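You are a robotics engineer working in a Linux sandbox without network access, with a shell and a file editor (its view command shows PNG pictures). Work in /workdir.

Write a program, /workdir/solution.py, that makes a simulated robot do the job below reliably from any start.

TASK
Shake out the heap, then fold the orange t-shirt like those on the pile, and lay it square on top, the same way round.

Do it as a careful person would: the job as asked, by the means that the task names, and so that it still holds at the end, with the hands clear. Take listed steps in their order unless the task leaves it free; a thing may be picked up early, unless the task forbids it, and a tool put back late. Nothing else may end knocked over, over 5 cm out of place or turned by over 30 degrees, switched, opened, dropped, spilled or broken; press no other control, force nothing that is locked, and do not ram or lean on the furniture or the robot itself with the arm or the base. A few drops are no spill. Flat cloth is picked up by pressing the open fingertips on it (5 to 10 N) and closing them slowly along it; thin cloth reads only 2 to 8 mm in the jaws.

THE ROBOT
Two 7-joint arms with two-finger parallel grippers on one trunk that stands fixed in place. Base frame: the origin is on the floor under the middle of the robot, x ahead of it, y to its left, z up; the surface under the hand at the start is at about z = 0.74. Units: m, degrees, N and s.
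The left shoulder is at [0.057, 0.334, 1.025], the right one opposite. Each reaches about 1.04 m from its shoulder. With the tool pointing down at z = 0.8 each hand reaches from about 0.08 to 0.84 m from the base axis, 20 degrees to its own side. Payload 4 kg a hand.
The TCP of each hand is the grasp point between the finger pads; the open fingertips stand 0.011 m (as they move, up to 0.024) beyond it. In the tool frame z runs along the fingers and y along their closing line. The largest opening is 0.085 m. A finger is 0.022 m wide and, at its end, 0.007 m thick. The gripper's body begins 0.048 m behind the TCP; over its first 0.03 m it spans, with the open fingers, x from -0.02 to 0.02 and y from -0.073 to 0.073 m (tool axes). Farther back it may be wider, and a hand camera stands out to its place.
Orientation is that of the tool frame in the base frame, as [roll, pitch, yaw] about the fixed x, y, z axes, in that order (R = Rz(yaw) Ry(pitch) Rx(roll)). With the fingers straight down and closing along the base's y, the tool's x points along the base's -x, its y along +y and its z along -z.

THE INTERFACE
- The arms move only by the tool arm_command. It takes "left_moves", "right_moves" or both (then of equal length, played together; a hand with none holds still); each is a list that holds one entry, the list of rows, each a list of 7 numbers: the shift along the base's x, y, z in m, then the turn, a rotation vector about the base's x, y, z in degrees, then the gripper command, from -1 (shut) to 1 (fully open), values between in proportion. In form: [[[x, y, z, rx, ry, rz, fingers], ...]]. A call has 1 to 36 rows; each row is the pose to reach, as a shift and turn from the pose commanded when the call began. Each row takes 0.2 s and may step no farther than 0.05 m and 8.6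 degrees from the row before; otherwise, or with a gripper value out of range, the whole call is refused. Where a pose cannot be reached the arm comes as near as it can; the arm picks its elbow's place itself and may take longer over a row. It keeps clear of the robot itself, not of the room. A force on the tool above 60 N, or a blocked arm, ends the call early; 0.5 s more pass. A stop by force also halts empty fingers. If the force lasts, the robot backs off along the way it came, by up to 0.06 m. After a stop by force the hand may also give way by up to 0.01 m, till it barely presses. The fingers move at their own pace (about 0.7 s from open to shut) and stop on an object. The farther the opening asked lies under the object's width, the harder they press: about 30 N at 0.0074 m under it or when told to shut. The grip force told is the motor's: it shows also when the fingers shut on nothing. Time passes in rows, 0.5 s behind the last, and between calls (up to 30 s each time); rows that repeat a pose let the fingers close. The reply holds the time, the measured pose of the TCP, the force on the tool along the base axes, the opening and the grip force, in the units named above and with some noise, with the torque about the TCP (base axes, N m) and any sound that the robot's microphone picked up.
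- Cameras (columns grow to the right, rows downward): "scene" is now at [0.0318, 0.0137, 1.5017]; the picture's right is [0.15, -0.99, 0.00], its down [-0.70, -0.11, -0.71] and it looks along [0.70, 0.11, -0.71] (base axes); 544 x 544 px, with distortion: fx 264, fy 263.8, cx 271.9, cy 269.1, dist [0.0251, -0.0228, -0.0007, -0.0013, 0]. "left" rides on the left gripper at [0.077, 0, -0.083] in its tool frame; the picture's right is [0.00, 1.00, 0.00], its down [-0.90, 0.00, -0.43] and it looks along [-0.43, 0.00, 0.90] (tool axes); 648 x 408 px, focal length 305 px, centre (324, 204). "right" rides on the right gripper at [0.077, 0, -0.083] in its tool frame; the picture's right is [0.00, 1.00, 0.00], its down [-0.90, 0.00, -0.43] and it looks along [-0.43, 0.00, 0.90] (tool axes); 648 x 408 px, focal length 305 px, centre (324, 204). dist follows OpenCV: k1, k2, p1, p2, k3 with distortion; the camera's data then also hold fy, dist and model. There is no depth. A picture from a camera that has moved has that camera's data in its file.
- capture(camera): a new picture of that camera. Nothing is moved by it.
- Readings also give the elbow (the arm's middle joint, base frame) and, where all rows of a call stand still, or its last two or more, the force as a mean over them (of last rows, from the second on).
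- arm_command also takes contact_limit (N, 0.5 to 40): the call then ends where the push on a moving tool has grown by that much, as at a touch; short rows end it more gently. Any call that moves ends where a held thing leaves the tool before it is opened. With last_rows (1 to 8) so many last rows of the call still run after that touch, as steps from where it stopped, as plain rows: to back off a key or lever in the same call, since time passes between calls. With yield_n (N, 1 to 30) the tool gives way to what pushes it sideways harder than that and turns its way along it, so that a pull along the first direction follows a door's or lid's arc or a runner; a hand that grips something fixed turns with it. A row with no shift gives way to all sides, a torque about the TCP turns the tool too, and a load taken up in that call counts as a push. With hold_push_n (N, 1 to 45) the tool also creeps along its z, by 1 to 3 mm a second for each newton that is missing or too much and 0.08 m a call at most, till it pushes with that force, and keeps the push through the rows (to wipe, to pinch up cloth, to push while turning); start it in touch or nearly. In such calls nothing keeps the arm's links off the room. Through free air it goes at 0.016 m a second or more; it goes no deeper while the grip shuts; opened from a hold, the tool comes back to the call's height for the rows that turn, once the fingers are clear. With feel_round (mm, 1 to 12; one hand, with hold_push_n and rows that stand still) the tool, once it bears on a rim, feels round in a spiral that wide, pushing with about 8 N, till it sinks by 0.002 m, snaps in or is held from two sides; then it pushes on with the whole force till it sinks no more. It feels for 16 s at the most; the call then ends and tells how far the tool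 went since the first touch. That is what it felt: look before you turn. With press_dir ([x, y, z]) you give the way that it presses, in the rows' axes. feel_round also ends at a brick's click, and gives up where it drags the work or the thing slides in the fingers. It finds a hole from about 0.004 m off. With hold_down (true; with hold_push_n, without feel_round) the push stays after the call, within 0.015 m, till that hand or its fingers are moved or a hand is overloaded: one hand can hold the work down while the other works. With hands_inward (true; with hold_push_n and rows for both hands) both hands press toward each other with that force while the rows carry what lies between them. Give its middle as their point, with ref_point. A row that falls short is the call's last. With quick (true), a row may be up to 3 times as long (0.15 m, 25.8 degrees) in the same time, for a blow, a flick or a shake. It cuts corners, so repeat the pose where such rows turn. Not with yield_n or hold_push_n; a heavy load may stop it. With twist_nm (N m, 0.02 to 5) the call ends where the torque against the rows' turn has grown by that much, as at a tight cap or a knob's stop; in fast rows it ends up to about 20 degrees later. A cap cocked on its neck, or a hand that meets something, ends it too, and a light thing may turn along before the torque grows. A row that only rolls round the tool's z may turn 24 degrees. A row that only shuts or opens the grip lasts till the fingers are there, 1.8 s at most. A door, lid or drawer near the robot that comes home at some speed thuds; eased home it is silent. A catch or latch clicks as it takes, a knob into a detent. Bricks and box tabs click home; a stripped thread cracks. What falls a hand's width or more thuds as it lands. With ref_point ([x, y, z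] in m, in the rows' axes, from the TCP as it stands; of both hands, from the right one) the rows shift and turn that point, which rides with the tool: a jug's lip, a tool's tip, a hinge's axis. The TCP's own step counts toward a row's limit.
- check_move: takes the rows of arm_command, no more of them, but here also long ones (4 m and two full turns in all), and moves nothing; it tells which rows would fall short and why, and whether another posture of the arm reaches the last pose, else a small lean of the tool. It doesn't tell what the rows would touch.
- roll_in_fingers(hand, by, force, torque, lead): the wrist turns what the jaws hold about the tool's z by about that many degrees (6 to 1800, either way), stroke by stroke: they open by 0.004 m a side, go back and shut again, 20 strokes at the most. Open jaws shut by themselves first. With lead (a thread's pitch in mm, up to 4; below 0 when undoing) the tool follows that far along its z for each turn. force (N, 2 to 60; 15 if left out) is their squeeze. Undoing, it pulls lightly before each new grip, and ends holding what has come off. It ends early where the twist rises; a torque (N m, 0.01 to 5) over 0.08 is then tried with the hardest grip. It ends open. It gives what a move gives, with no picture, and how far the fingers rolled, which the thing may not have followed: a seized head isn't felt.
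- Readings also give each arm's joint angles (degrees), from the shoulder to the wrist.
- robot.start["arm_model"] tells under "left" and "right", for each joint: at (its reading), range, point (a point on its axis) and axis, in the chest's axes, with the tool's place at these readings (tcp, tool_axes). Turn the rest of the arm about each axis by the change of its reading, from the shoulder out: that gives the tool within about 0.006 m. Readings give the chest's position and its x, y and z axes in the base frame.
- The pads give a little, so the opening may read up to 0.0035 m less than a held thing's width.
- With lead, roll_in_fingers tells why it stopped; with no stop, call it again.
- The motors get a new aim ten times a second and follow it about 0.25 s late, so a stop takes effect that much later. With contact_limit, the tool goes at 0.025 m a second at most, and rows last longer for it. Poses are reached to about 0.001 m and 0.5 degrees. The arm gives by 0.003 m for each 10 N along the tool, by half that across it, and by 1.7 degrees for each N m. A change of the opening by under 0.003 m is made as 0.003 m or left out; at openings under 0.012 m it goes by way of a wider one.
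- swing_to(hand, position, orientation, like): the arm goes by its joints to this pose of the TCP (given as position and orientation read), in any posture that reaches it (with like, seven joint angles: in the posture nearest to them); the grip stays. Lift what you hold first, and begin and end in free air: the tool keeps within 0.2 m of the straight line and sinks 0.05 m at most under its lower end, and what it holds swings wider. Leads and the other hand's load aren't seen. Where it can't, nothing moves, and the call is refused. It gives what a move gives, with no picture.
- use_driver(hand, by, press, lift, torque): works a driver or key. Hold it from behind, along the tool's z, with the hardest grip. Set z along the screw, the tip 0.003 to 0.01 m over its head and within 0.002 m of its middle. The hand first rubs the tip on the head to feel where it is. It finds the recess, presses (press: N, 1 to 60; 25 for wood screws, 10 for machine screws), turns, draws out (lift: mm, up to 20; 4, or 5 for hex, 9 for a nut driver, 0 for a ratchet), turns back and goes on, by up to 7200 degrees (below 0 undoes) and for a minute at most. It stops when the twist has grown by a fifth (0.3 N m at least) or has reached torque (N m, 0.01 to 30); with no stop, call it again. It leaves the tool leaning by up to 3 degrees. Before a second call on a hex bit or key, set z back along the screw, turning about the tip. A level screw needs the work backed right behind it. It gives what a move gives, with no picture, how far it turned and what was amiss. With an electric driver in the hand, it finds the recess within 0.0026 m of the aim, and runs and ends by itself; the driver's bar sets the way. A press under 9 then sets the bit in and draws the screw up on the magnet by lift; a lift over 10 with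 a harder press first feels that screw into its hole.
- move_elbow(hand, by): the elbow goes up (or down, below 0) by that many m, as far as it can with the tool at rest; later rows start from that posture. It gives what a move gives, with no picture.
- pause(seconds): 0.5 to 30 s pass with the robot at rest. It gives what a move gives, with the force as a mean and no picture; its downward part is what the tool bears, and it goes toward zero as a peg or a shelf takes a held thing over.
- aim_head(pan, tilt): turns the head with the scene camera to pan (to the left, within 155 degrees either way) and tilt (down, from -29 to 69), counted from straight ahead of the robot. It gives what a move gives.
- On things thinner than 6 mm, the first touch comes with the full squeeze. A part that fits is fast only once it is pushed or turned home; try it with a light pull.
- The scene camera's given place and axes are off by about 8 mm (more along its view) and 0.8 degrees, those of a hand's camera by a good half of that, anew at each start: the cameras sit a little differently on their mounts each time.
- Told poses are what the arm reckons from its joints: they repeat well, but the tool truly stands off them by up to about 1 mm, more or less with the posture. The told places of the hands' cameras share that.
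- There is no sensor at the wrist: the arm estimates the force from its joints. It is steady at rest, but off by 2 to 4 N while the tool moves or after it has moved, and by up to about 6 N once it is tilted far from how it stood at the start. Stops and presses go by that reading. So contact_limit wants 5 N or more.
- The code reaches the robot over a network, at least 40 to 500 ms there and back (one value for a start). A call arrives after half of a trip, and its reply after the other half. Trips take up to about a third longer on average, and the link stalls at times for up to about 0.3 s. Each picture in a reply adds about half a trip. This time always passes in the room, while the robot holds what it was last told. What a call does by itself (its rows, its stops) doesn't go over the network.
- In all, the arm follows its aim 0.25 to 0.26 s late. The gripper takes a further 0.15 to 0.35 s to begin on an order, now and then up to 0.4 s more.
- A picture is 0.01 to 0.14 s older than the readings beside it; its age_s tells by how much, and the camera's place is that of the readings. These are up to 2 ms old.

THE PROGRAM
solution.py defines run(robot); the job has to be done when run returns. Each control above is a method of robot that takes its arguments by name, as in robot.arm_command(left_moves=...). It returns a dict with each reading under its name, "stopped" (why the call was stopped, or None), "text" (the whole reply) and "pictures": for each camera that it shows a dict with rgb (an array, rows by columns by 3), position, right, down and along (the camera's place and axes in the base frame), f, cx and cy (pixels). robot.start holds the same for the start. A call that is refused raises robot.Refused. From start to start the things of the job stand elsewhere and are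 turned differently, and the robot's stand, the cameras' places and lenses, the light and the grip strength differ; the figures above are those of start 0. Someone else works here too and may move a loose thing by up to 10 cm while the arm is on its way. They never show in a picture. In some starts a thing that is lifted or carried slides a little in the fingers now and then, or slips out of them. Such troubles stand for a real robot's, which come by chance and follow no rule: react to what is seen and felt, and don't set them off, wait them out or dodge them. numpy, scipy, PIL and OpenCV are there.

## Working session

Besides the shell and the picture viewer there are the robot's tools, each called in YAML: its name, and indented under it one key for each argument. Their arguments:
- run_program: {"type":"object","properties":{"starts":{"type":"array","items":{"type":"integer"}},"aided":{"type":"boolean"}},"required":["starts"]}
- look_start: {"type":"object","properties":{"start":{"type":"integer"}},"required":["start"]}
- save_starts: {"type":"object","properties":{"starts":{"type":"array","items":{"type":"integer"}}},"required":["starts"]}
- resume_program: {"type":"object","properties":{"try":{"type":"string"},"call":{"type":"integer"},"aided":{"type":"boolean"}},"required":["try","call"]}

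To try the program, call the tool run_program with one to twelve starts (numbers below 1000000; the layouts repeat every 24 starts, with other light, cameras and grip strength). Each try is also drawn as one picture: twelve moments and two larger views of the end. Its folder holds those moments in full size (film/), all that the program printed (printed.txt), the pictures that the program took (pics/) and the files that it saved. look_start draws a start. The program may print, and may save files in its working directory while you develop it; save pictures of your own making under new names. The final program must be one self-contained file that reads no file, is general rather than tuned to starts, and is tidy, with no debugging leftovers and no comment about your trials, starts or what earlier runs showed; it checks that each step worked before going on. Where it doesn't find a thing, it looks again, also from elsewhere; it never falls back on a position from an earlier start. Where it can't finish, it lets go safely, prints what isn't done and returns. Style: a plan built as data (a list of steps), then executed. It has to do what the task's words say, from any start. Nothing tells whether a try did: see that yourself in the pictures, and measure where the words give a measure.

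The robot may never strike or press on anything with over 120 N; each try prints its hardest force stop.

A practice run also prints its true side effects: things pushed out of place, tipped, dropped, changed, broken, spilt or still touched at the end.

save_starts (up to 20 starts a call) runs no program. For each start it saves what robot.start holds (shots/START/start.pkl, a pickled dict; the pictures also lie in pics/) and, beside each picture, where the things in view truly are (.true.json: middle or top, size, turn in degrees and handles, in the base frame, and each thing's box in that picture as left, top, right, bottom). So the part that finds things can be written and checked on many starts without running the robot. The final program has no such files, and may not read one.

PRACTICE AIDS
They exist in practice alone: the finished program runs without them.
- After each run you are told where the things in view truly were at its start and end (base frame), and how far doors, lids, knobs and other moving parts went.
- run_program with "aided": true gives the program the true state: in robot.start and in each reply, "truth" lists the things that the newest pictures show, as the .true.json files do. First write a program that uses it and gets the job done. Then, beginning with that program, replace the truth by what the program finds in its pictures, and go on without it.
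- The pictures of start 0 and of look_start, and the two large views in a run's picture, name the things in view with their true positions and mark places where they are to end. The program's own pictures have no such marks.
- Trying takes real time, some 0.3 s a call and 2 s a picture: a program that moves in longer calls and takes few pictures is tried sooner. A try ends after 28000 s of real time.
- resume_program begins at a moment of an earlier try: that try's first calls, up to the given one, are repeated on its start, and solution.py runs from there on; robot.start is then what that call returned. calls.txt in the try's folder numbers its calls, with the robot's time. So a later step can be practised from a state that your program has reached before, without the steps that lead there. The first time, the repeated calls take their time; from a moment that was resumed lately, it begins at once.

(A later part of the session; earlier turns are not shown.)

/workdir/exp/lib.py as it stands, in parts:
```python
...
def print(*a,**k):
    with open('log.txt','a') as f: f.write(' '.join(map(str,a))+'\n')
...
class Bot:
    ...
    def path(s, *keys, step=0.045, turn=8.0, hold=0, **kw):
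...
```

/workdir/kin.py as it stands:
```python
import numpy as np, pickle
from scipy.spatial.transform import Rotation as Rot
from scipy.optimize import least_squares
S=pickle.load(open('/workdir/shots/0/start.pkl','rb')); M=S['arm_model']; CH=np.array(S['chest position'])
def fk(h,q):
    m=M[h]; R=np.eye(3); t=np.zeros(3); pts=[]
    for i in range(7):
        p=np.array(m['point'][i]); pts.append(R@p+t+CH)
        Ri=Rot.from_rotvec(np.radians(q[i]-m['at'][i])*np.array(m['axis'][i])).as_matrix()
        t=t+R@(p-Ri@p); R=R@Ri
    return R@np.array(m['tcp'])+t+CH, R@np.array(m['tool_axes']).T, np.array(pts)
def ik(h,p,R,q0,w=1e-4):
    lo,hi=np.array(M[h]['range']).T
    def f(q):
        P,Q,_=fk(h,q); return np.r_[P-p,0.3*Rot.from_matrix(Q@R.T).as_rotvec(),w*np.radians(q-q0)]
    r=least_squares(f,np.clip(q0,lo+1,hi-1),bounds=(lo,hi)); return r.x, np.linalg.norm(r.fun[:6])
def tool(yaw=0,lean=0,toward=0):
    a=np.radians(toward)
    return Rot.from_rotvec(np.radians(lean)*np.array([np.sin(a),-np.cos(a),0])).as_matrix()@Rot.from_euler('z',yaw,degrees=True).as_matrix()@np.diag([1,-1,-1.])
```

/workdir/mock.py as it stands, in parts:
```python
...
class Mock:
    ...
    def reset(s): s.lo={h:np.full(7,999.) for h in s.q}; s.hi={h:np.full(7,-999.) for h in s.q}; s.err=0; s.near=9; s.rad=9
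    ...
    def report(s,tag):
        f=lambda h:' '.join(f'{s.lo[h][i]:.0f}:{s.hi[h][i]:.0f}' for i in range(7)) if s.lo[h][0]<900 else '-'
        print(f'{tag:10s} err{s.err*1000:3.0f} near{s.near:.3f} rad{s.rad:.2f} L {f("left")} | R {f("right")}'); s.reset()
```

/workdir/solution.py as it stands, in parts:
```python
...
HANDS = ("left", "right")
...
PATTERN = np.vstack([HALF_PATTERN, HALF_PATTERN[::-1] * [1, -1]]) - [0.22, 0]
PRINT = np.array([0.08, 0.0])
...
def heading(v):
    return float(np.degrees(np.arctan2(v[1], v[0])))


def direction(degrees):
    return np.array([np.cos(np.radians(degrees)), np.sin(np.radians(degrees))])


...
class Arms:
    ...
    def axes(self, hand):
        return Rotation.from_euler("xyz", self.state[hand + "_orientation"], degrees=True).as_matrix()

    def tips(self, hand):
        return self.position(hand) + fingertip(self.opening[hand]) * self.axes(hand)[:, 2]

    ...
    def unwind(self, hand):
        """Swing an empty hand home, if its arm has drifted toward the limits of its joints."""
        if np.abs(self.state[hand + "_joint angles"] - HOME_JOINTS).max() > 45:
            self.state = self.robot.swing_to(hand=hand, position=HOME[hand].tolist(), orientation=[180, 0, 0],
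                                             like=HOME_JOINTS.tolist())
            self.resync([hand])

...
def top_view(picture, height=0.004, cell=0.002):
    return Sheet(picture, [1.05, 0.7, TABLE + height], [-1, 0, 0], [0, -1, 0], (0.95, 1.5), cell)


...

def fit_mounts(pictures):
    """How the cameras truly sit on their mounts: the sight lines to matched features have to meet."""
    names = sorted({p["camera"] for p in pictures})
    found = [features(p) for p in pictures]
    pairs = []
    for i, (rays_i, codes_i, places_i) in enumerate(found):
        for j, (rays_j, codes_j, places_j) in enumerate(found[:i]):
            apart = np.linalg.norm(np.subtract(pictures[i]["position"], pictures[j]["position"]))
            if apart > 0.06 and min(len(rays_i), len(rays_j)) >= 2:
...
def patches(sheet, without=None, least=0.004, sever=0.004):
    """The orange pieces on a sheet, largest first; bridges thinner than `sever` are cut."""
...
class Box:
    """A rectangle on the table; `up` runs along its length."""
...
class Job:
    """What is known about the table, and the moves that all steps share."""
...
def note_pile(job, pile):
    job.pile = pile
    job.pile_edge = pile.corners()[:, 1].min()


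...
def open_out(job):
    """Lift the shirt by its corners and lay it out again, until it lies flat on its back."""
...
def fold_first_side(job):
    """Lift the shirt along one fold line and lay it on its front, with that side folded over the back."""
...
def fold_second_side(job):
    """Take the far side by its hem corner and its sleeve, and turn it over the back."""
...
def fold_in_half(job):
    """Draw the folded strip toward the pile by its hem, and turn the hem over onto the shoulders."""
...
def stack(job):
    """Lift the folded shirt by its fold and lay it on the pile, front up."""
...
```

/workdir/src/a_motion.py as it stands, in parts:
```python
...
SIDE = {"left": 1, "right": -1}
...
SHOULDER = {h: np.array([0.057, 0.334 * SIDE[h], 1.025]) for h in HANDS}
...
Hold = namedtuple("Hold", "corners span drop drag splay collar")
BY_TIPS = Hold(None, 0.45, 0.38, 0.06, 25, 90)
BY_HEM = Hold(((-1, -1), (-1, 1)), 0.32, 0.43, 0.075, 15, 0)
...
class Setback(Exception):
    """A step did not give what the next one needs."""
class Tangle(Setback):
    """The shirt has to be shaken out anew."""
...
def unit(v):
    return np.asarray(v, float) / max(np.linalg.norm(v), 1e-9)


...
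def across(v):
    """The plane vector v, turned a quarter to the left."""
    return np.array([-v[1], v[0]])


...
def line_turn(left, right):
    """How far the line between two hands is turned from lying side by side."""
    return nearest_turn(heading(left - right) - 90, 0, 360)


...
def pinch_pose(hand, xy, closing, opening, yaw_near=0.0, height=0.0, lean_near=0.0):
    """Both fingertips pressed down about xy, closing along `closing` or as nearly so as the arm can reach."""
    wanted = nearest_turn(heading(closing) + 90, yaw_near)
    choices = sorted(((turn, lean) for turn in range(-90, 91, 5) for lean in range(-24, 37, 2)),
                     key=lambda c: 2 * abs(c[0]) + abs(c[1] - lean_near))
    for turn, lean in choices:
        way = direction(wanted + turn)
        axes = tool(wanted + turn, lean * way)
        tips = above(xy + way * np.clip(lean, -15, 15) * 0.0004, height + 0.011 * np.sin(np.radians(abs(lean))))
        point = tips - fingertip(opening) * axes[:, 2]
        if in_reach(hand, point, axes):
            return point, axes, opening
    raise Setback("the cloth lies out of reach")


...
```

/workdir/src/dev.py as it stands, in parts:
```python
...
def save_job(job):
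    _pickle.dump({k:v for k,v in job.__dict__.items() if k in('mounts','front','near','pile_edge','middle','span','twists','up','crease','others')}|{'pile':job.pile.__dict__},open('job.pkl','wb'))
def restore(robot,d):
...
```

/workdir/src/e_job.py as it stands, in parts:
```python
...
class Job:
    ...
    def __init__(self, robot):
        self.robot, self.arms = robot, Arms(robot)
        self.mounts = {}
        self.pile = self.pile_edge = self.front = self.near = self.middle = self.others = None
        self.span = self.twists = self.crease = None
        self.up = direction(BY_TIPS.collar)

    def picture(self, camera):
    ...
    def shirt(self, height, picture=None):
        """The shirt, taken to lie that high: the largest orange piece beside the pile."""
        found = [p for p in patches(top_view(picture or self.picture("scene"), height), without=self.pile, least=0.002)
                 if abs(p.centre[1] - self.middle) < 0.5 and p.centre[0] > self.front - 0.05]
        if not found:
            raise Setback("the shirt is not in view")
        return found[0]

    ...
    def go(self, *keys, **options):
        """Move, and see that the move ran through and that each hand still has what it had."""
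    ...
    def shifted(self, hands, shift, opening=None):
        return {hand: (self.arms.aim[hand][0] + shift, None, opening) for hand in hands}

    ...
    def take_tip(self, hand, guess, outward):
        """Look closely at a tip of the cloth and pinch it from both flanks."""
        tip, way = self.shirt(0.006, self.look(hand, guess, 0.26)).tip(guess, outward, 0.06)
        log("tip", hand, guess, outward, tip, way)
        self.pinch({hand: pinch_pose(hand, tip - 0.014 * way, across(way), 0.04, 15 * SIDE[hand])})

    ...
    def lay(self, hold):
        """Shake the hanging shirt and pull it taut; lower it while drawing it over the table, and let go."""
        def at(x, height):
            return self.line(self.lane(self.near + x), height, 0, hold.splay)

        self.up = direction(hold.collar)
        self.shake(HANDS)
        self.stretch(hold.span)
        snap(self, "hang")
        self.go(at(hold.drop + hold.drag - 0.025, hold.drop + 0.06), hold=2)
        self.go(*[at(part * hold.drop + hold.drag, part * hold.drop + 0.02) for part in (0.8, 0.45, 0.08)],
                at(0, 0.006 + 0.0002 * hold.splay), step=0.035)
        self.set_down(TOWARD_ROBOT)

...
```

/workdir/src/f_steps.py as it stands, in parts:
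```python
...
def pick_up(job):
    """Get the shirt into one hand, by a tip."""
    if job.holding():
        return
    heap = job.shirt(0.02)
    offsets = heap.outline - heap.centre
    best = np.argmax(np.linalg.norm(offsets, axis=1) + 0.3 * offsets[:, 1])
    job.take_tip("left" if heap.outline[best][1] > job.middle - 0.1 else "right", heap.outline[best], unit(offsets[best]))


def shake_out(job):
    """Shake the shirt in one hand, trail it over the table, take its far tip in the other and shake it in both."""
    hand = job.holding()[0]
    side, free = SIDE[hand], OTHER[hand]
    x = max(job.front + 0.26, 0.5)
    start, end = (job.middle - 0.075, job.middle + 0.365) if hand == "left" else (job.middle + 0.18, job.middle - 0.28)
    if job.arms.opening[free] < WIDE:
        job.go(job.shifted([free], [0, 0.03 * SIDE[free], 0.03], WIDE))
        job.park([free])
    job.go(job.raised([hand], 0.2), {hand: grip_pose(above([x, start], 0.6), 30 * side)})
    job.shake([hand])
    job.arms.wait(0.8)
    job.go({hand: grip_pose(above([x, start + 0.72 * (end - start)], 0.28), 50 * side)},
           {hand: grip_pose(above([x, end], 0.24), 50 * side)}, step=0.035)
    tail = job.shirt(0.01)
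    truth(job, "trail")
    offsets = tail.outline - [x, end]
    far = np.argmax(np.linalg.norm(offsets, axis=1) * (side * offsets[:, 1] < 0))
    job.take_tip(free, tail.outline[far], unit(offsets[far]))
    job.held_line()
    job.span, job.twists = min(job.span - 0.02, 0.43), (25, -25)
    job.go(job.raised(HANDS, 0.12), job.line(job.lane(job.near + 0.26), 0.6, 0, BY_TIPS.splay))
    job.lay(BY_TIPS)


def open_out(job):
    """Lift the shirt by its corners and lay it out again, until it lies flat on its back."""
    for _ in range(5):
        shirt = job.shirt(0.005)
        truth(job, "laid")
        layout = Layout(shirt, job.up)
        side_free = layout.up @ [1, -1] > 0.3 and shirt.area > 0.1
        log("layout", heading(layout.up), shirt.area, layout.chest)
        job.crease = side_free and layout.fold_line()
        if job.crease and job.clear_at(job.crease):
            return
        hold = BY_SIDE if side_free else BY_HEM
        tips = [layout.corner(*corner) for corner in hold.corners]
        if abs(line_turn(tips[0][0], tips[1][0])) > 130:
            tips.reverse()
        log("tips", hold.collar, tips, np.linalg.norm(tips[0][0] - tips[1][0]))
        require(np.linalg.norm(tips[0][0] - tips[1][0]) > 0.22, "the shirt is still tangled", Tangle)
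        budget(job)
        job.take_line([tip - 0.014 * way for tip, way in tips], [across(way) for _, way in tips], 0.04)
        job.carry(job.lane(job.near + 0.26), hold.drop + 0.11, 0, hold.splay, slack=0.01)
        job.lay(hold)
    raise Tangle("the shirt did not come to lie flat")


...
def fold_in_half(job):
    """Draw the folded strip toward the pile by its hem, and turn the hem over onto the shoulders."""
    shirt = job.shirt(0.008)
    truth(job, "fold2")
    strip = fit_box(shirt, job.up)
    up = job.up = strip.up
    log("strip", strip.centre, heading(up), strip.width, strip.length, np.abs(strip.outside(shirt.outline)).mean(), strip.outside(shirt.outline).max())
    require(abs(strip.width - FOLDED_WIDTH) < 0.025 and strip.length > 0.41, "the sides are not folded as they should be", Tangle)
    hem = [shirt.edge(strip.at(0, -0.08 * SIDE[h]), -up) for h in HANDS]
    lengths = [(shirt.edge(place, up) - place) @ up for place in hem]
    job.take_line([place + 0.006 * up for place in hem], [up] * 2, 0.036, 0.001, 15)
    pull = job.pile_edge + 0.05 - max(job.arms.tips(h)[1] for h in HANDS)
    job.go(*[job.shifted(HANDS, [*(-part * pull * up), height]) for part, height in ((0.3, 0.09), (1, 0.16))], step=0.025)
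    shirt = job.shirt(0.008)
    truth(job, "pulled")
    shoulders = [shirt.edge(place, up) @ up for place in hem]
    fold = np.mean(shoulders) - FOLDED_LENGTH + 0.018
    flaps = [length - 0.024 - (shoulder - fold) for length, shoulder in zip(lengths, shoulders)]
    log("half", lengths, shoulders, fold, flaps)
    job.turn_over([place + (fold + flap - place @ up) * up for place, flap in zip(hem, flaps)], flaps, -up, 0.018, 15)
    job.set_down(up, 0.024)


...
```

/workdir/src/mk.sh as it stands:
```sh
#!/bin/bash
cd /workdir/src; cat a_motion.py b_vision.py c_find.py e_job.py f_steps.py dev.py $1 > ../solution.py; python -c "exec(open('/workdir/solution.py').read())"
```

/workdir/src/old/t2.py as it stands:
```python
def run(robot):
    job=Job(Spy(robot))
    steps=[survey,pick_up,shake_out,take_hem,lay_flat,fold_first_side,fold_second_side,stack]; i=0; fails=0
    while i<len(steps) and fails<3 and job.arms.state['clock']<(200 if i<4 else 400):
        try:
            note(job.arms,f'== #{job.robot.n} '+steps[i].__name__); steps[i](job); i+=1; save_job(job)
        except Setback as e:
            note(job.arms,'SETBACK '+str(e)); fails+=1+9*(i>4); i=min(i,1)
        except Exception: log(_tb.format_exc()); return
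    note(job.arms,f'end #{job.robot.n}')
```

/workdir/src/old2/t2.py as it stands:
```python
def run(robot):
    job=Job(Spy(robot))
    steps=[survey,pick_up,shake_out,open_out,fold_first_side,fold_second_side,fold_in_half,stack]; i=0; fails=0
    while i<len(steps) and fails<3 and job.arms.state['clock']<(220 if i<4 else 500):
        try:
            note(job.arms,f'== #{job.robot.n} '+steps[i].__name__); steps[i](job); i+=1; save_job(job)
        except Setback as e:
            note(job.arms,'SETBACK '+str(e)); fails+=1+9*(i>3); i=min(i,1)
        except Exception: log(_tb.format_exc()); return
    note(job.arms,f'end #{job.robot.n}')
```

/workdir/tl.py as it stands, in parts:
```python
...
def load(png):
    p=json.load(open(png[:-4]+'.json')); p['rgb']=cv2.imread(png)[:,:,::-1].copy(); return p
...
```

View /workdir/view/a.png

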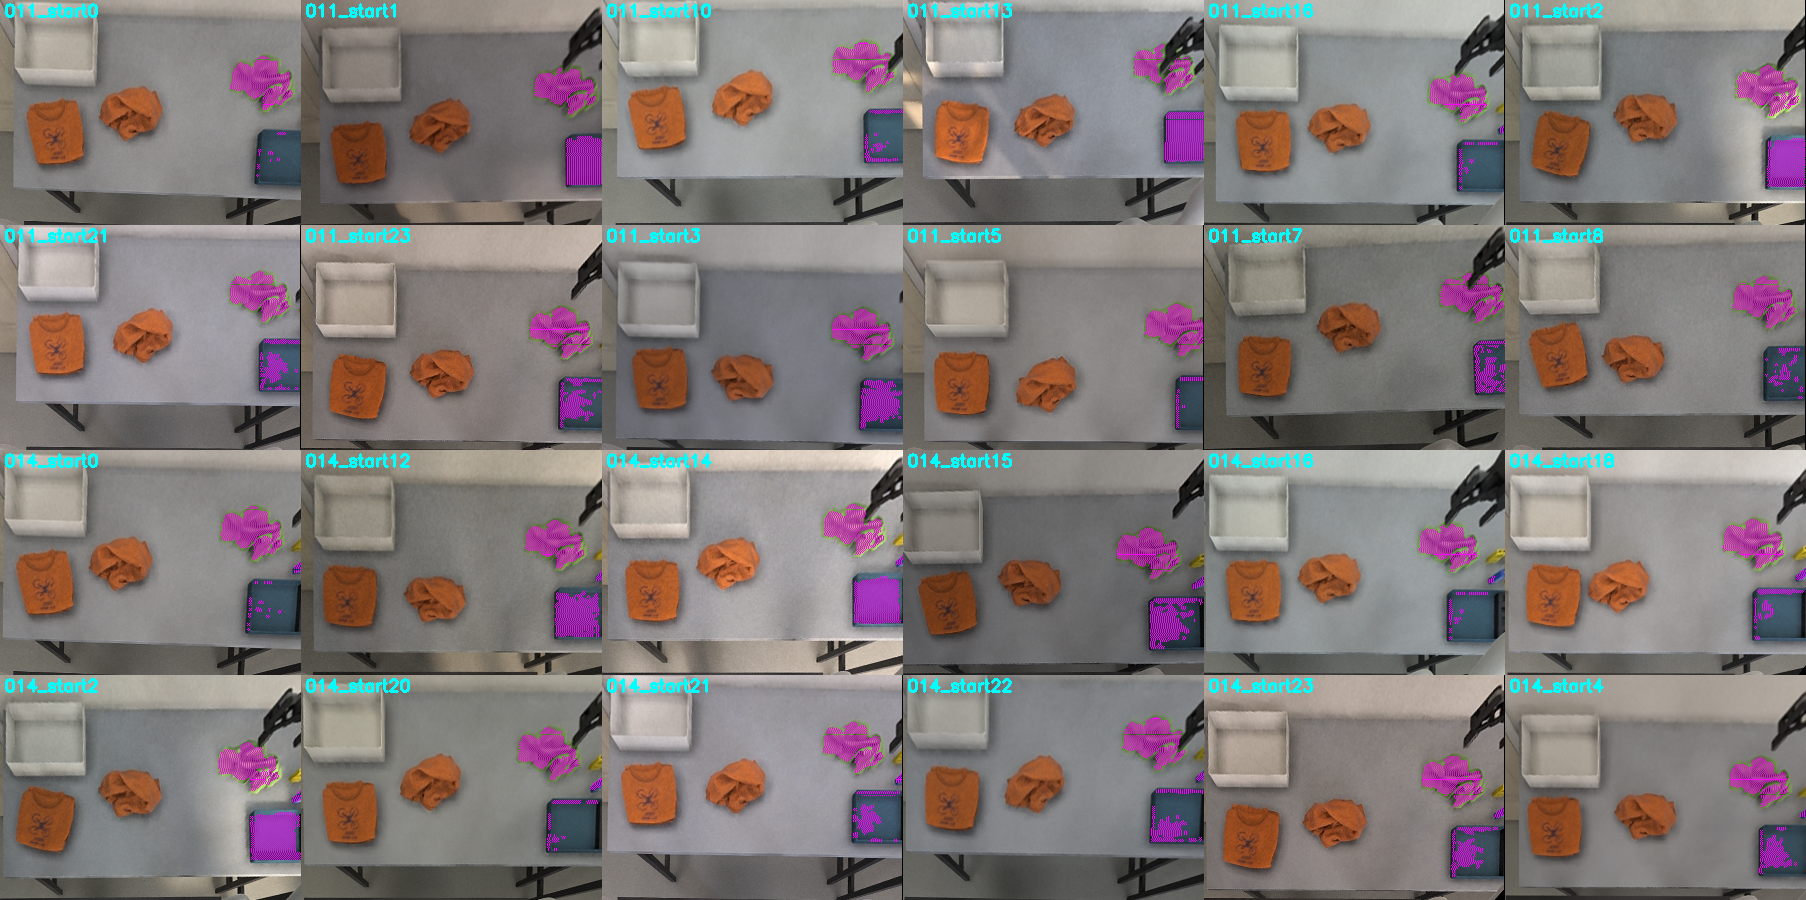

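```bash
cd /workdir; cat > mrun.py <<'P'
import sys,pickle; sys.path.insert(0,'/workdir')
from mock import *
import os; os.chdir('/tmp')
exec(open('/workdir/solution.py').read())
V=len(sys.argv)>2
def log(*a):
    if V: print('     ',*a)
note=snap=truth=budget=lambda *a:None
def patch(poly,mark=None,clip=0):
    p=dict(S['pictures']['scene'],camera='scene'); sh=top_view(p); sh.seen[:]=True; sh.rgb[:]=120
    px=lambda P:np.int32(np.round((sh.origin[:2]-P)/sh.cell))[:,::-1]
    cv2.fillPoly(sh.rgb,[px(poly)],(200,80,20)); sh.rgb[sh.places[...,0]<clip]=120
    if mark is not None: cv2.circle(sh.rgb,px(mark[None])[0].tolist(),12,(40,30,30),-1)
    return patches(sh)[0]
def placed(a,b,A,B,pat=PATTERN):
    "pattern with its points a,b on the line A,B (middles together)"
    a,b,A,B=map(np.array,(a,b,A,B)); t=np.radians(heading(B-A)-heading(b-a)); R=np.array([[np.cos(t),-np.sin(t)],[np.sin(t),np.cos(t)]])
    f=lambda P:(P-(a+b)/2)@R.T+(A+B)/2
    return f(pat),f(PRINT)
def sim(s):
    _,f,px,py,yaw=pickle.load(open('/workdir/layouts.pkl','rb'))[s]
    r=Mock(); job=Job(r); job.picture=lambda c:dict(S['pictures']['scene'],camera='scene'); job.others=[]
    note_pile(job,Box([px,py],direction(yaw),0.205,0.235)); job.front=f; n=job.near=max(f+0.04,0.27); m=job.middle=job.pile_edge-0.325
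    global find_pile; find_pile=lambda *a:None
    for h in HANDS: job.arms.unwind(h)
    L,R=[n-.01,m+.2],[n-.01,m-.2]
    first=patch(placed([.22,0.0],[-.22,.18],L,R)[0],None,n-.01)
    hem=placed([-.22,.18],[-.22,-.18],L,R); side=placed([-.22,-.18],[.125,-.285],L,R)
    op=job.pinch
    def pinch(p): op(p); r.report(f'{s} pinch'); V and print('    ',{h:(np.round(job.arms.tips(h),2),round(job.arms.yaw(h)),np.round(job.arms.axes(h)[:,2],2)) for h in HANDS})
    job.pinch=pinch; osd=job.set_down
    def sd(*a): osd(*a); r.report(f'{s} down')
    job.set_down=sd; r.reset()
    for seq in ([first,patch(*hem)],[patch(hem[0]),patch(side[0]),patch(*side)]):
        job.up=direction(90 if seq[0] is first else 0); it=iter(seq); job.shirt=lambda *a:next(it); open_out(job); print('S3'); fold_first_side(job)
    P=PATTERN[:,::-1]*[1,-1]+[n+.106-.015,m]
    print('S4'); job.shirt=lambda *a:patch(P,None,n-.015); fold_second_side(job)
    strip=np.array([n-0.015,m+.225])+np.array([[0,0],[0.21,0],[0.21,0.44],[0.17,0.455],[0.04,0.455],[0,0.44]])*[1,-1]
    print('S5'); seq=iter([patch(strip),patch(strip+[0,0.22])]); job.shirt=lambda *a:next(seq); fold_in_half(job)
    print('S6'); pk=strip+[0,0.22]; pk[:2,1]-=0.21; job.shirt=lambda *a:patch(pk); stack(job)
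for s in eval(sys.argv[1]):
    try: sim(s)
    except Setback as e: print(s,'SETBACK',e)
P
python mrun.py '[23,16]' 2>&1 | cut -c1-190
```

```text
23 pinch   err  0 near0.052 rad0.27 L -49:49 32:78 -64:-37 33:95 30:65 55:78 -66:-15 | R -59:-43 33:50 -69:-52 85:139 31:74 57:81 -15:6
23 down    err  0 near0.119 rad0.18 L -57:44 25:76 -88:-24 35:125 24:62 9:93 -153:-25 | R -112:-30 30:74 -115:-57 33:141 25:73 43:104 -8:117
S3
23 pinch   err  0 near0.112 rad0.28 L -55:34 39:59 -87:-53 88:109 41:56 56:89 -107:-31 | R -46:4 33:69 -56:-41 51:83 27:41 69:79 -40:-11
23 down    err  0 near0.118 rad0.16 L -56:33 41:68 -104:-56 35:118 42:75 60:109 -104:39 | R -68:3 13:66 -62:-20 34:140 10:39 19:99 -100:-11
23 pinch   err  0 near0.112 rad0.25 L -55:23 50:66 -98:-69 88:113 51:71 65:97 -75:-35 | R -47:18 34:74 -63:-57 48:86 30:56 76:83 -12:16
23 down    err  0 near0.116 rad0.13 L -54:31 40:87 -122:-70 34:129 55:96 68:114 -78:113 | R -102:18 15:73 -85:-46 34:139 1:53 25:103 -40:22
23 pinch   err  0 near0.210 rad0.34 L -50:2 60:76 -103:-70 64:86 60:69 78:104 -125:-47 | R -48:-3 39:77 -66:-49 32:81 35:52 71:82 -27:-17
23 down    err  0 near0.220 rad0.19 L -51:13 36:73 -119:-73 34:129 54:91 51:117 -167:-42 | R -104:-7 18:75 -91:-49 34:139 7:49 27:101 -46:-15
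S3
23 pinch   err  0 near0.202 rad0.34 L -49:6 34:67 -65:-58 74:90 31:58 67:80 -11:7 | R -53:-30 40:76 -76:-72 68:82 38:71 78:85 -11:72
23 down    err  0 near0.202 rad0.16 L -55:26 31:64 -86:-58 35:118 33:63 50:106 -32:42 | R -89:-28 33:73 -98:-63 34:138 30:73 62:108 -11:80
S4
23 pinch   err  0 near0.117 rad0.34 L -50:10 38:72 -73:-65 69:90 36:64 73:83 -15:18 | R -50:-28 36:70 -68:-64 75:83 32:64 70:81 -7:52
23 down    err  0 near0.114 rad0.31 L -55:12 38:71 -81:-65 73:104 37:65 65:86 -17:15 | R -66:-29 33:68 -91:-62 79:139 29:75 47:82 -11:49
S5
23 pinch   err  0 near0.059 rad0.20 L -56:40 24:45 -78:-38 90:123 34:72 41:80 -133:-23 | R -48:12 33:63 -62:-47 76:92 29:33 66:80 -61:-16
23 down    err  0 near0.030 rad0.20 L -55:58 7:61 -76:-40 64:132 27:69 41:86 -130:-17 | R -52:34 33:63 -62:-47 36:99 26:37 61:98 -63:-11
S6
23 pinch   err  0 near0.058 rad0.20 L -55:40 24:44 -77:-38 90:123 33:72 40:80 -133:-22 | R -48:12 33:63 -62:-47 76:92 29:33 66:80 -61:-16
23 down    err  0 near0.064 rad0.20 L -72:38 24:77 -115:-40 71:139 41:68 42:103 -128:49 | R -42:55 10:60 -49:-18 47:112 -5:31 26:82 -175:-0
16 SETBACK the cloth lies out of reach
```

```bash
cd /workdir; python - <<'P'
p='src/a_motion.py'; s=open(p).read()
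s=s.replace("BY_TIPS = Hold(None, 0.45, 0.38, 0.06, 25, 90)","BY_TIPS = Hold(None, 0.45, 0.38, 0.06, 25, -90)")
s=s.replace('''raise Setback("the cloth lies out of reach")''','''raise Tangle("the cloth lies out of reach")''')
open(p,'w').write(s)
p='src/e_job.py'; s=open(p).read()
s=s.replace('''        self.span = self.twists = self.crease = None
        self.up = direction(BY_TIPS.collar)
''','''        self.span = self.twists = self.crease = self.hold = None
        self.up = np.zeros(2)
''')
s=s.replace("        self.up = direction(hold.collar)\n","        self.hold, self.up = hold, direction(hold.collar)\n")
open(p,'w').write(s)
p='src/f_steps.py'; s=open(p).read()
s=s.replace('''    job.take_tip("left" if heap.outline[best][1] > job.middle - 0.1 else "right", heap.outline[best], unit(offsets[best]))''','''    at_hem = job.up @ unit(offsets[best]) < -0.5 and heap.outline[best][1] > job.middle - 0.1
    job.take_tip("left" if at_hem else "right", heap.outline[best], unit(offsets[best]))''')
s=s.replace('''if hand == "left" else (job.middle + 0.18, job.middle - 0.28)''','''if hand == "left" else (job.middle + 0.15, job.middle - 0.29)''')
s=s.replace('''        side_free = layout.up @ [1, -1] > 0.3 and shirt.area > 0.1
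''','''        side_free = job.hold is not BY_TIPS and layout.up @ [1, -1] > 0.3 and shirt.area > 0.1
''')
s=s.replace('''        if abs(line_turn(tips[0][0], tips[1][0])) > 130:
            tips.reverse()
''','''        turn = line_turn(tips[0][0], tips[1][0])
        if abs(turn) > 135 or hold is BY_HEM and turn > 55 and layout.chest is not None:
            tips.reverse()
''')
open(p,'w').write(s)
p='src/dev.py'; s=open(p).read()
s=s.replace("'up','crease','others')}","'up','crease','others')}|{'holdname':job.hold and job.hold.collar}")
open(p,'w').write(s)
p='mrun.py'; s=open(p).read()
s=s.replace("first=patch(placed([.22,0.0],[-.22,.18],L,R)[0],None,n-.01)","fp=placed([-.22,-.18],[.22,0.0],L,R); first=patch(fp[0],None,n-.01); first2=patch(*fp,n-.01)")
s=s.replace("[patch(hem[0]),patch(side[0]),patch(*side)]","[first2,patch(hem[0]),patch(side[0]),patch(*side)]")
s=s.replace("job.up=direction(90 if seq[0] is first else 0);","job.up=direction(-90); job.hold=BY_TIPS;")
open(p,'w').write(s)
P
src/mk.sh t2.py; (python mrun.py '[16,2]' 2>&1 | cut -c1-190) > /tmp/m1.txt & (python mrun.py '[8,5,21]' 2>&1 | cut -c1-190) > /tmp/m2.txt; wait; cat /tmp/m1.txt; grep -vE "err  0 near0.(1|2|0[6-9])" /tmp/m2.txt
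```

```text
16 pinch   err  0 near0.183 rad0.27 L -51:27 30:55 -69:-50 88:110 29:55 50:79 -48:-12 | R -49:-9 35:64 -63:-49 74:85 31:50 62:81 -26:-13
16 down    err  0 near0.168 rad0.22 L -56:30 32:64 -88:-50 35:117 33:76 42:99 -59:83 | R -101:-10 22:66 -73:-44 34:136 8:43 27:98 -46:-12
S3
16 pinch   err  0 near0.080 rad0.29 L -52:41 30:60 -70:-44 77:104 30:45 58:81 -94:-19 | R -50:-1 38:73 -68:-50 45:82 35:49 74:83 -35:-17
16 down    err  0 near0.086 rad0.21 L -55:40 34:61 -83:-46 35:111 35:63 58:106 -92:39 | R -93:-3 17:70 -77:-26 34:140 21:56 17:103 -110:-19
16 pinch   err  0 near0.034 rad0.27 L -51:38 39:82 -73:-64 33:86 38:86 79:90 -14:99 | R -55:25 28:42 -76:-34 85:121 30:47 31:85 -150:-24
16 down    err  0 near0.083 rad0.23 L -57:33 40:80 -96:-61 34:116 43:82 42:94 -69:107 | R -38:35 -13:41 -47:21 36:137 -35:48 27:99 -157:134
16 pinch   err  0 near0.077 rad0.31 L -55:28 44:66 -90:-63 88:107 45:65 64:90 -64:-29 | R -48:12 35:75 -64:-57 48:84 31:57 76:84 -11:21
16 down    err  0 near0.073 rad0.18 L -57:36 39:77 -108:-63 34:121 50:90 56:109 -68:113 | R -104:13 22:73 -80:-51 31:132 12:54 35:102 -36:26
16 pinch   err  0 near0.208 rad0.34 L -51:15 49:74 -87:-54 46:84 48:53 75:92 -114:-37 | R -50:-9 40:77 -69:-52 34:80 37:56 65:83 -25:-18
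16 down    err  0 near0.218 rad0.22 L -55:25 34:69 -100:-50 35:117 43:71 30:103 -147:-33 | R -106:-13 25:75 -86:-55 31:132 18:53 39:102 -42:-11
S3
16 pinch   err  0 near0.205 rad0.34 L -52:11 57:83 -99:-82 58:87 57:80 87:101 -33:5 | R -53:-30 42:79 -77:-74 57:81 41:72 82:89 -12:83
16 down    err  0 near0.177 rad0.21 L -54:24 46:80 -108:-82 33:111 54:81 80:111 -44:36 | R -98:-31 34:76 -101:-66 35:139 32:80 65:111 -13:84
S4
16 pinch   err  0 near0.116 rad0.34 L -50:18 60:86 -104:-87 51:88 61:85 90:105 -35:21 | R -51:-31 38:73 -69:-65 66:82 34:65 74:83 -8:62
16 down    err  0 near0.115 rad0.34 L -54:17 61:85 -108:-87 55:99 60:84 89:109 -38:18 | R -74:-31 33:71 -94:-63 70:139 30:77 51:82 -11:59
S5
16 pinch   err  0 near0.060 rad0.24 L -53:27 52:65 -107:-66 89:116 58:83 70:105 -130:-45 | R -48:5 34:63 -62:-47 76:89 30:34 68:81 -55:-15
   near 15 2 [ 0.31 -0.29  0.78] [ 0.48 -0.29  0.78] [ 0.23 -0.29  1.08]
16 down    err  0 near0.003 rad0.23 L -54:59 44:74 -106:-63 43:123 56:80 71:108 -129:-37 | R -52:27 33:62 -63:-48 42:94 28:38 65:97 -58:-11
S6
16 pinch   err  0 near0.059 rad0.24 L -53:27 51:64 -106:-66 89:116 58:82 69:104 -130:-44 | R -48:6 34:63 -62:-47 76:89 29:34 68:81 -55:-15
16 down    err  0 near0.067 rad0.24 L -56:26 52:87 -116:-68 50:130 59:80 70:111 -128:46 | R -53:24 26:61 -65:-30 35:104 3:33 31:83 -148:-12
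2 pinch    err  0 near0.184 rad0.24 L -52:24 29:51 -70:-49 89:116 29:58 44:78 -52:-12 | R -48:-3 35:63 -63:-49 75:87 31:50 61:80 -32:-14
2 down     err  0 near0.201 rad0.18 L -58:27 26:61 -95:-49 36:123 36:83 40:104 -63:84 | R -92:-6 18:65 -71:-42 33:138 3:43 21:97 -53:-15
S3
2 pinch    err  0 near0.113 rad0.30 L -53:37 31:56 -74:-45 88:108 32:48 52:82 -100:-22 | R -50:3 38:72 -68:-49 47:82 35:49 73:83 -41:-18
2 down     err  0 near0.120 rad0.18 L -56:35 38:61 -94:-48 35:116 36:69 56:105 -97:41 | R -80:2 17:69 -76:-28 33:139 17:49 20:101 -116:-18
2 pinch    err  0 near0.070 rad0.24 L -53:29 45:84 -85:-77 34:87 45:80 88:92 -20:96 | R -55:33 27:44 -76:-34 86:116 29:44 34:84 -153:-24
2 down     err  0 near0.131 rad0.20 L -56:25 40:81 -105:-68 34:122 49:86 46:101 -89:96 | R -28:43 -13:40 -46:31 38:141 -44:45 24:99 -160:134
2 pinch    err  0 near0.103 rad0.27 L -54:21 53:68 -100:-71 88:112 52:72 67:98 -73:-36 | R -47:18 35:75 -64:-57 44:85 31:56 77:85 -12:18
2 down     err  0 near0.112 rad0.14 L -54:29 40:87 -122:-72 36:127 57:95 70:115 -77:114 | R -105:17 18:74 -83:-48 33:139 6:54 28:103 -43:22
2 pinch    err  0 near0.208 rad0.34 L -50:4 60:77 -103:-70 60:85 60:69 79:104 -123:-47 | R -49:-4 39:77 -68:-51 35:81 37:55 70:83 -28:-18
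2 down     err  0 near0.220 rad0.21 L -51:12 36:74 -118:-73 34:127 54:89 51:117 -163:-42 | R -106:-8 21:75 -90:-53 33:139 13:52 31:101 -49:-15
S3
2 pinch    err  0 near0.203 rad0.34 L -49:7 34:68 -65:-58 71:89 31:58 68:80 -11:9 | R -53:-29 42:78 -77:-73 64:82 40:72 80:87 -12:74
2 down     err  0 near0.202 rad0.18 L -54:25 31:66 -84:-58 35:116 33:63 51:106 -29:42 | R -89:-28 35:75 -100:-65 33:139 31:77 63:110 -12:80
S4
2 pinch    err  0 near0.118 rad0.34 L -50:11 38:73 -71:-64 66:89 35:63 73:82 -14:21 | R -50:-28 37:72 -69:-65 72:82 34:65 72:82 -8:54
2 down     err  0 near0.115 rad0.32 L -55:12 37:72 -80:-64 69:103 36:64 65:86 -16:18 | R -66:-29 34:70 -93:-64 76:139 31:75 50:83 -12:51
S5
2 pinch    err  0 near0.060 rad0.22 L -55:39 24:45 -76:-37 90:122 33:71 41:80 -130:-22 | R -48:11 34:64 -63:-48 74:91 30:34 68:81 -60:-17
2 down     err  0 near0.033 rad0.21 L -54:58 9:61 -74:-39 62:130 30:68 42:85 -126:-16 | R -52:34 34:65 -64:-48 33:96 28:38 63:100 -62:-11
S6
2 pinch    err  0 near0.059 rad0.22 L -55:39 24:45 -75:-37 90:122 33:71 40:79 -130:-21 | R -48:11 34:64 -63:-48 73:91 30:34 68:81 -60:-17
2 down     err  0 near0.065 rad0.21 L -69:37 28:75 -105:-40 50:126 40:68 42:107 -125:67 | R -45:52 17:62 -50:-16 35:106 0:32 31:86 -175:-3
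S3
8 pinch    err  0 near0.050 rad0.31 L -53:9 48:85 -89:-84 45:84 48:82 89:95 -22:103 | R -55:36 41:61 -91:-47 79:103 42:49 59:93 -151:-35
8 down     err  0 near0.042 rad0.26 L -57:12 40:82 -107:-77 34:136 51:89 51:102 -76:107 | R -62:44 23:75 -109:-44 35:139 33:82 61:108 -156:38
S3
S4
S5
8 pinch    err  0 near0.050 rad0.31 L -55:16 24:39 -73:-34 88:136 34:94 29:80 -133:-18 | R -48:32 35:77 -66:-48 35:88 32:37 76:89 -59:-19
8 down     err  0 near0.033 rad0.26 L -78:40 9:49 -92:-35 82:138 25:86 27:84 -125:-14 | R -53:39 36:75 -67:-48 35:85 32:39 72:98 -62:-13
S6
8 pinch    err  0 near0.049 rad0.31 L -55:18 23:38 -71:-31 88:137 32:95 27:79 -134:-17 | R -48:33 35:76 -66:-48 34:88 32:38 77:91 -60:-19
S3
5 down     err  0 near0.047 rad0.19 L -51:15 41:86 -120:-88 34:140 54:93 68:116 -93:102 | R -19:57 -4:48 -50:9 35:140 -17:42 16:95 -158:65
S3
S4
S5
5 pinch    err  0 near0.045 rad0.28 L -58:13 30:43 -87:-44 88:139 42:83 32:87 -129:-27 | R -52:28 44:76 -82:-59 47:90 40:43 82:90 -69:-29
5 down     err  0 near0.033 rad0.19 L -73:44 9:50 -110:-44 82:140 35:76 32:88 -129:-20 | R -56:39 44:75 -82:-59 35:91 39:46 70:97 -68:-23
S6
5 pinch    err  0 near0.044 rad0.29 L -58:17 27:40 -82:-38 88:140 38:83 27:84 -128:-24 | R -52:29 43:76 -82:-58 46:90 40:43 82:90 -69:-28
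5 down     err  0 near0.058 rad0.26 L -85:17 15:85 -115:-42 58:140 40:75 30:111 -122:64 | R -56:50 30:74 -77:-32 35:101 18:42 45:88 -175:-19
S3
   near 6 17 [ 0.7  -0.    0.84] [0.39 0.13 0.84] [0.4  0.24 1.11]
21 pinch   err  0 near0.014 rad0.32 L -52:17 42:82 -78:-73 33:82 41:80 84:91 -15:110 | R -54:30 45:64 -93:-51 76:100 45:52 62:95 -146:-37
21 down    err  0 near0.044 rad0.30 L -57:13 41:80 -96:-68 34:127 45:79 42:94 -59:109 | R -62:37 30:78 -108:-48 35:136 40:80 64:105 -152:41
S3
S4
S5
21 pinch   err  0 near0.042 rad0.32 L -55:-5 52:61 -101:-68 87:127 56:91 63:100 -119:-38 | R -46:31 33:75 -61:-43 34:87 29:39 74:87 -56:-16
   near 29 22 [0.4  0.26 0.92] [0.55 0.26 0.91] [0.45 0.23 1.03]
21 down    err  0 near0.015 rad0.30 L -56:29 44:64 -101:-63 82:130 54:88 63:102 -116:-33 | R -52:39 34:73 -63:-44 35:82 30:41 69:98 -63:-11
S6
21 pinch   err  0 near0.040 rad0.32 L -55:-5 51:61 -100:-68 87:127 56:91 62:99 -119:-38 | R -47:30 34:75 -63:-44 36:87 30:41 74:86 -57:-17
21 down    err  0 near0.057 rad0.30 L -66:-7 50:89 -113:-71 34:127 54:87 62:108 -115:74 | R -55:38 35:74 -74:-36 35:90 20:38 44:94 -150:-17
```

```bash
cd /workdir; python - <<'P'
p='src/f_steps.py'; s=open(p).read()
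s=s.replace('''        turn = line_turn(tips[0][0], tips[1][0])
        if abs(turn) > 135 or hold is BY_HEM and turn > 55 and layout.chest is not None:
''','''        if abs(line_turn(tips[0][0], tips[1][0])) > 140:
''')
s=s.replace('''    pull = job.pile_edge + 0.05 - max(job.arms.tips(h)[1] for h in HANDS)
    job.go(*[job.shifted(HANDS, [*(-part * pull * up), height]) for part, height in ((0.3, 0.09), (1, 0.16))], step=0.025)''','''    pull = max(min(job.pile_edge + 0.07, 0.16) - max(job.arms.tips(h)[1] for h in HANDS), 0)
    job.go(*[job.shifted(HANDS, [*(-part * pull * up), height]) for part, height in ((0.3, 0.1), (1, 0.18))], step=0.025)''')
open(p,'w').write(s)
P
src/mk.sh t2.py; cat > /tmp/v4.py <<'P'
exec(open('/workdir/mrun.py').read().split('def sim')[0])
for s in (8,21,16,5):
    _,f,px,py,yaw=pickle.load(open('/workdir/layouts.pkl','rb'))[s]
    r=Mock(); job=Job(r); job.picture=lambda c:dict(S['pictures']['scene'],camera='scene'); job.others=[]
    note_pile(job,Box([px,py],direction(yaw),0.205,0.235)); job.front=f; n=job.near=max(f+0.04,0.27); m=job.middle=job.pile_edge-0.325
    for h in HANDS: job.arms.unwind(h)
    r.reset()
    for dx,dy in((0.36,-0.03),(0.25,-0.12)):
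        c=np.array([f+dx,job.pile_edge+dy-0.12]); hp=patch(c+np.array([[0,.12],[.08,0],[0,-.08],[-.08,0]]))
        job.up=np.zeros(2); job.shirt=lambda *a:hp; pick_up(job); r.report(f'{s} pick'); print(job.arms.yaw('right'))
        tp=patch(np.array([max(f+.26,.5),m])+np.array([[0,.13],[.06,0],[0,-.15],[-.06,0]])); job.shirt=lambda *a:tp; shake_out(job); r.report(f'{s} shake')
P
python /tmp/v4.py '[]' | cut -c1-190
```

```text
8 pick     err  0 near0.139 rad0.30 L - | R -48:40 32:77 -63:-41 21:89 30:51 53:80 -154:-16
-107.89996011720896
8 shake    err  0 near0.206 rad0.32 L -56:17 24:57 -73:-26 34:140 4:46 3:91 -139:-14 | R -81:26 24:73 -83:-42 31:139 12:42 18:100 -155:-18
8 pick     err  0 near0.197 rad0.32 L - | R -52:31 36:69 -76:-37 47:94 35:54 69:84 -152:-24
-92.1000398827889
8 shake    err  0 near0.220 rad0.32 L -58:15 25:58 -79:-29 34:140 9:49 3:92 -141:-18 | R -81:32 24:66 -82:-38 31:139 10:41 18:100 -151:-18
21 pick    err  0 near0.140 rad0.29 L - | R -48:41 33:77 -63:-27 35:88 30:66 57:79 -78:-16
-2.100039882792203
21 shake   err  0 near0.145 rad0.29 L -57:18 29:63 -77:-27 34:136 10:47 4:86 -135:-17 | R -76:41 23:73 -73:-28 31:132 6:66 25:92 -83:-13
21 pick    err  0 near0.218 rad0.32 L - | R -49:31 34:72 -67:-33 36:91 31:50 67:82 -143:-19
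-92.10003988279288
21 shake   err  0 near0.255 rad0.32 L -58:15 32:65 -86:-35 34:136 21:53 5:91 -139:-23 | R -77:28 24:68 -76:-34 32:132 9:38 26:92 -143:-15
16 pick    err  0 near0.314 rad0.34 L - | R -48:20 33:66 -63:-29 50:91 27:47 64:79 -133:-17
-87.89996011721018
16 shake   err  0 near0.280 rad0.23 L -56:39 25:70 -81:-20 34:131 16:48 -8:88 -149:-16 | R -97:21 9:63 -62:-30 32:120 -7:28 43:100 -132:13
16 pick    err  0 near0.403 rad0.34 L - | R -46:16 25:49 -56:-19 88:106 18:42 43:75 -137:-12
-92.10003988278982
16 shake   err  0 near0.270 rad0.23 L -57:38 29:72 -93:-15 34:131 27:55 -10:95 -152:-25 | R -87:15 8:49 -45:-21 33:120 -17:20 41:100 -136:24
5 pick     err  0 near0.115 rad0.29 L - | R -48:44 31:75 -63:-39 27:91 29:49 66:85 -146:-16
-92.10003988279226
5 shake    err  0 near0.173 rad0.26 L -50:19 15:52 -67:-25 35:140 -4:46 9:99 -145:-4 | R -74:32 20:71 -85:-40 34:139 -4:36 22:96 -146:-13
5 pick     err  0 near0.213 rad0.31 L - | R -51:35 29:60 -68:-29 67:101 27:49 57:80 -155:-18
-87.89996011721003
5 shake    err  0 near0.221 rad0.26 L -44:24 10:50 -51:-17 36:140 -15:40 8:99 -138:7 | R -65:34 14:56 -66:-30 34:140 -18:31 20:97 -154:-6
```

```bash
cd /workdir; python - <<'P'
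p='src/f_steps.py'; s=open(p).read()
s=s.replace('''    job.span, job.twists = min(job.span - 0.02, 0.43), (25, -25)
''','''    job.span = min(job.span - 0.02, 0.43)
''')
open(p,'w').write(s)
p='src/e_job.py'; s=open(p).read()
s=s.replace("across(way), 0.04, 15 * SIDE[hand])})","across(way), 0.04, heading(tip - SHOULDER[hand][:2]))})")
open(p,'w').write(s)
p='src/a_motion.py'; s=open(p).read()
s=s.replace("BY_TIPS = Hold(None, 0.45, 0.38, 0.06, 25, -90)","BY_TIPS = Hold(None, 0.45, 0.38, 0.06, 20, -90)")
open(p,'w').write(s)
P
src/mk.sh t2.py; python /tmp/v4.py '[]' | cut -c1-190; python mrun.py '[16,21]' | grep -A3 S5 | cut -c1-190
```

```text
8 pick     err  0 near0.139 rad0.30 L - | R -48:40 32:88 -77:-41 34:89 30:54 50:79 -67:51
92.10003988279102
8 shake    err  0 near0.196 rad0.28 L -63:7 31:69 -100:-48 35:139 30:83 28:95 -72:66 | R -73:20 22:84 -79:-41 33:139 2:50 16:98 -86:49
8 pick     err  0 near0.201 rad0.32 L - | R -52:30 35:76 -72:-49 47:94 35:61 67:86 -80:22
87.89996011721111
8 shake    err  0 near0.174 rad0.28 L -63:5 34:71 -104:-53 35:139 35:85 36:96 -75:65 | R -75:28 25:73 -80:-46 33:139 11:59 18:98 -89:27
21 pick    err  0 near0.179 rad0.31 L - | R -48:34 33:87 -73:-41 35:88 30:56 48:79 -66:37
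77.8999601172078
21 shake   err  0 near0.221 rad0.32 L -61:9 33:73 -95:-47 35:134 30:78 26:87 -67:69 | R -72:15 24:83 -75:-45 32:133 8:52 22:92 -84:36
21 pick    err  0 near0.221 rad0.33 L - | R -51:26 37:79 -74:-51 35:91 37:61 70:89 -73:32
87.89996011720712
21 shake   err  0 near0.207 rad0.32 L -61:8 34:74 -97:-50 35:134 33:80 31:87 -69:68 | R -75:24 27:75 -81:-51 32:133 17:60 25:93 -87:31
16 pick    err  0 near0.316 rad0.34 L - | R -48:16 33:75 -63:-45 49:91 30:59 64:84 -67:38
92.10003988278982
16 shake   err  0 near0.225 rad0.20 L -58:36 30:77 -90:-43 34:126 29:88 18:89 -80:52 | R -101:15 12:71 -68:-46 32:124 2:57 40:101 -65:43
16 pick    err  0 near0.385 rad0.34 L - | R -51:4 30:66 -68:-52 88:106 32:64 53:78 -77:17
87.89996011721023
16 shake   err  0 near0.224 rad0.20 L -58:34 33:78 -94:-47 34:126 33:90 26:90 -82:51 | R -103:-5 13:62 -77:-50 32:124 6:60 42:101 -66:22
5 pick     err  0 near0.115 rad0.29 L - | R -48:44 31:79 -63:-42 35:91 29:53 68:82 -72:29
87.89996011720777
5 shake    err  0 near0.117 rad0.23 L -62:9 28:66 -103:-48 34:140 29:77 31:104 -79:60 | R -63:29 11:75 -66:-35 34:139 -14:53 20:97 -88:29
5 pick     err  0 near0.202 rad0.31 L - | R -49:36 27:70 -63:-43 67:101 27:59 61:78 -88:13
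92.10003988278999
5 shake    err  0 near0.175 rad0.23 L -61:5 32:69 -109:-56 35:140 36:80 41:105 -83:59 | R -65:24 12:67 -69:-37 34:139 -12:57 20:97 -88:17
S5
16 pinch   err  0 near0.059 rad0.24 L -55:31 42:58 -97:-57 89:116 52:77 60:95 -128:-38 | R -50:4 36:65 -68:-51 76:89 33:37 69:83 -57:-18
   near 15 2 [ 0.31 -0.3   0.79] [ 0.48 -0.29  0.79] [ 0.23 -0.3   1.09]
16 down    err  0 near0.007 rad0.22 L -56:60 32:71 -96:-55 43:126 48:75 58:99 -126:-30 | R -54:30 36:63 -68:-51 33:94 30:42 67:103 -60:-14
--
S5
21 pinch   err  0 near0.042 rad0.32 L -56:-3 47:57 -96:-63 87:127 53:90 57:96 -119:-35 | R -50:30 39:76 -73:-51 34:87 37:47 77:89 -59:-23
21 down    err  0 near0.035 rad0.31 L -56:30 39:62 -96:-59 82:126 51:85 57:99 -116:-31 | R -55:30 39:74 -74:-51 35:82 38:46 82:99 -59:-18
S6
```

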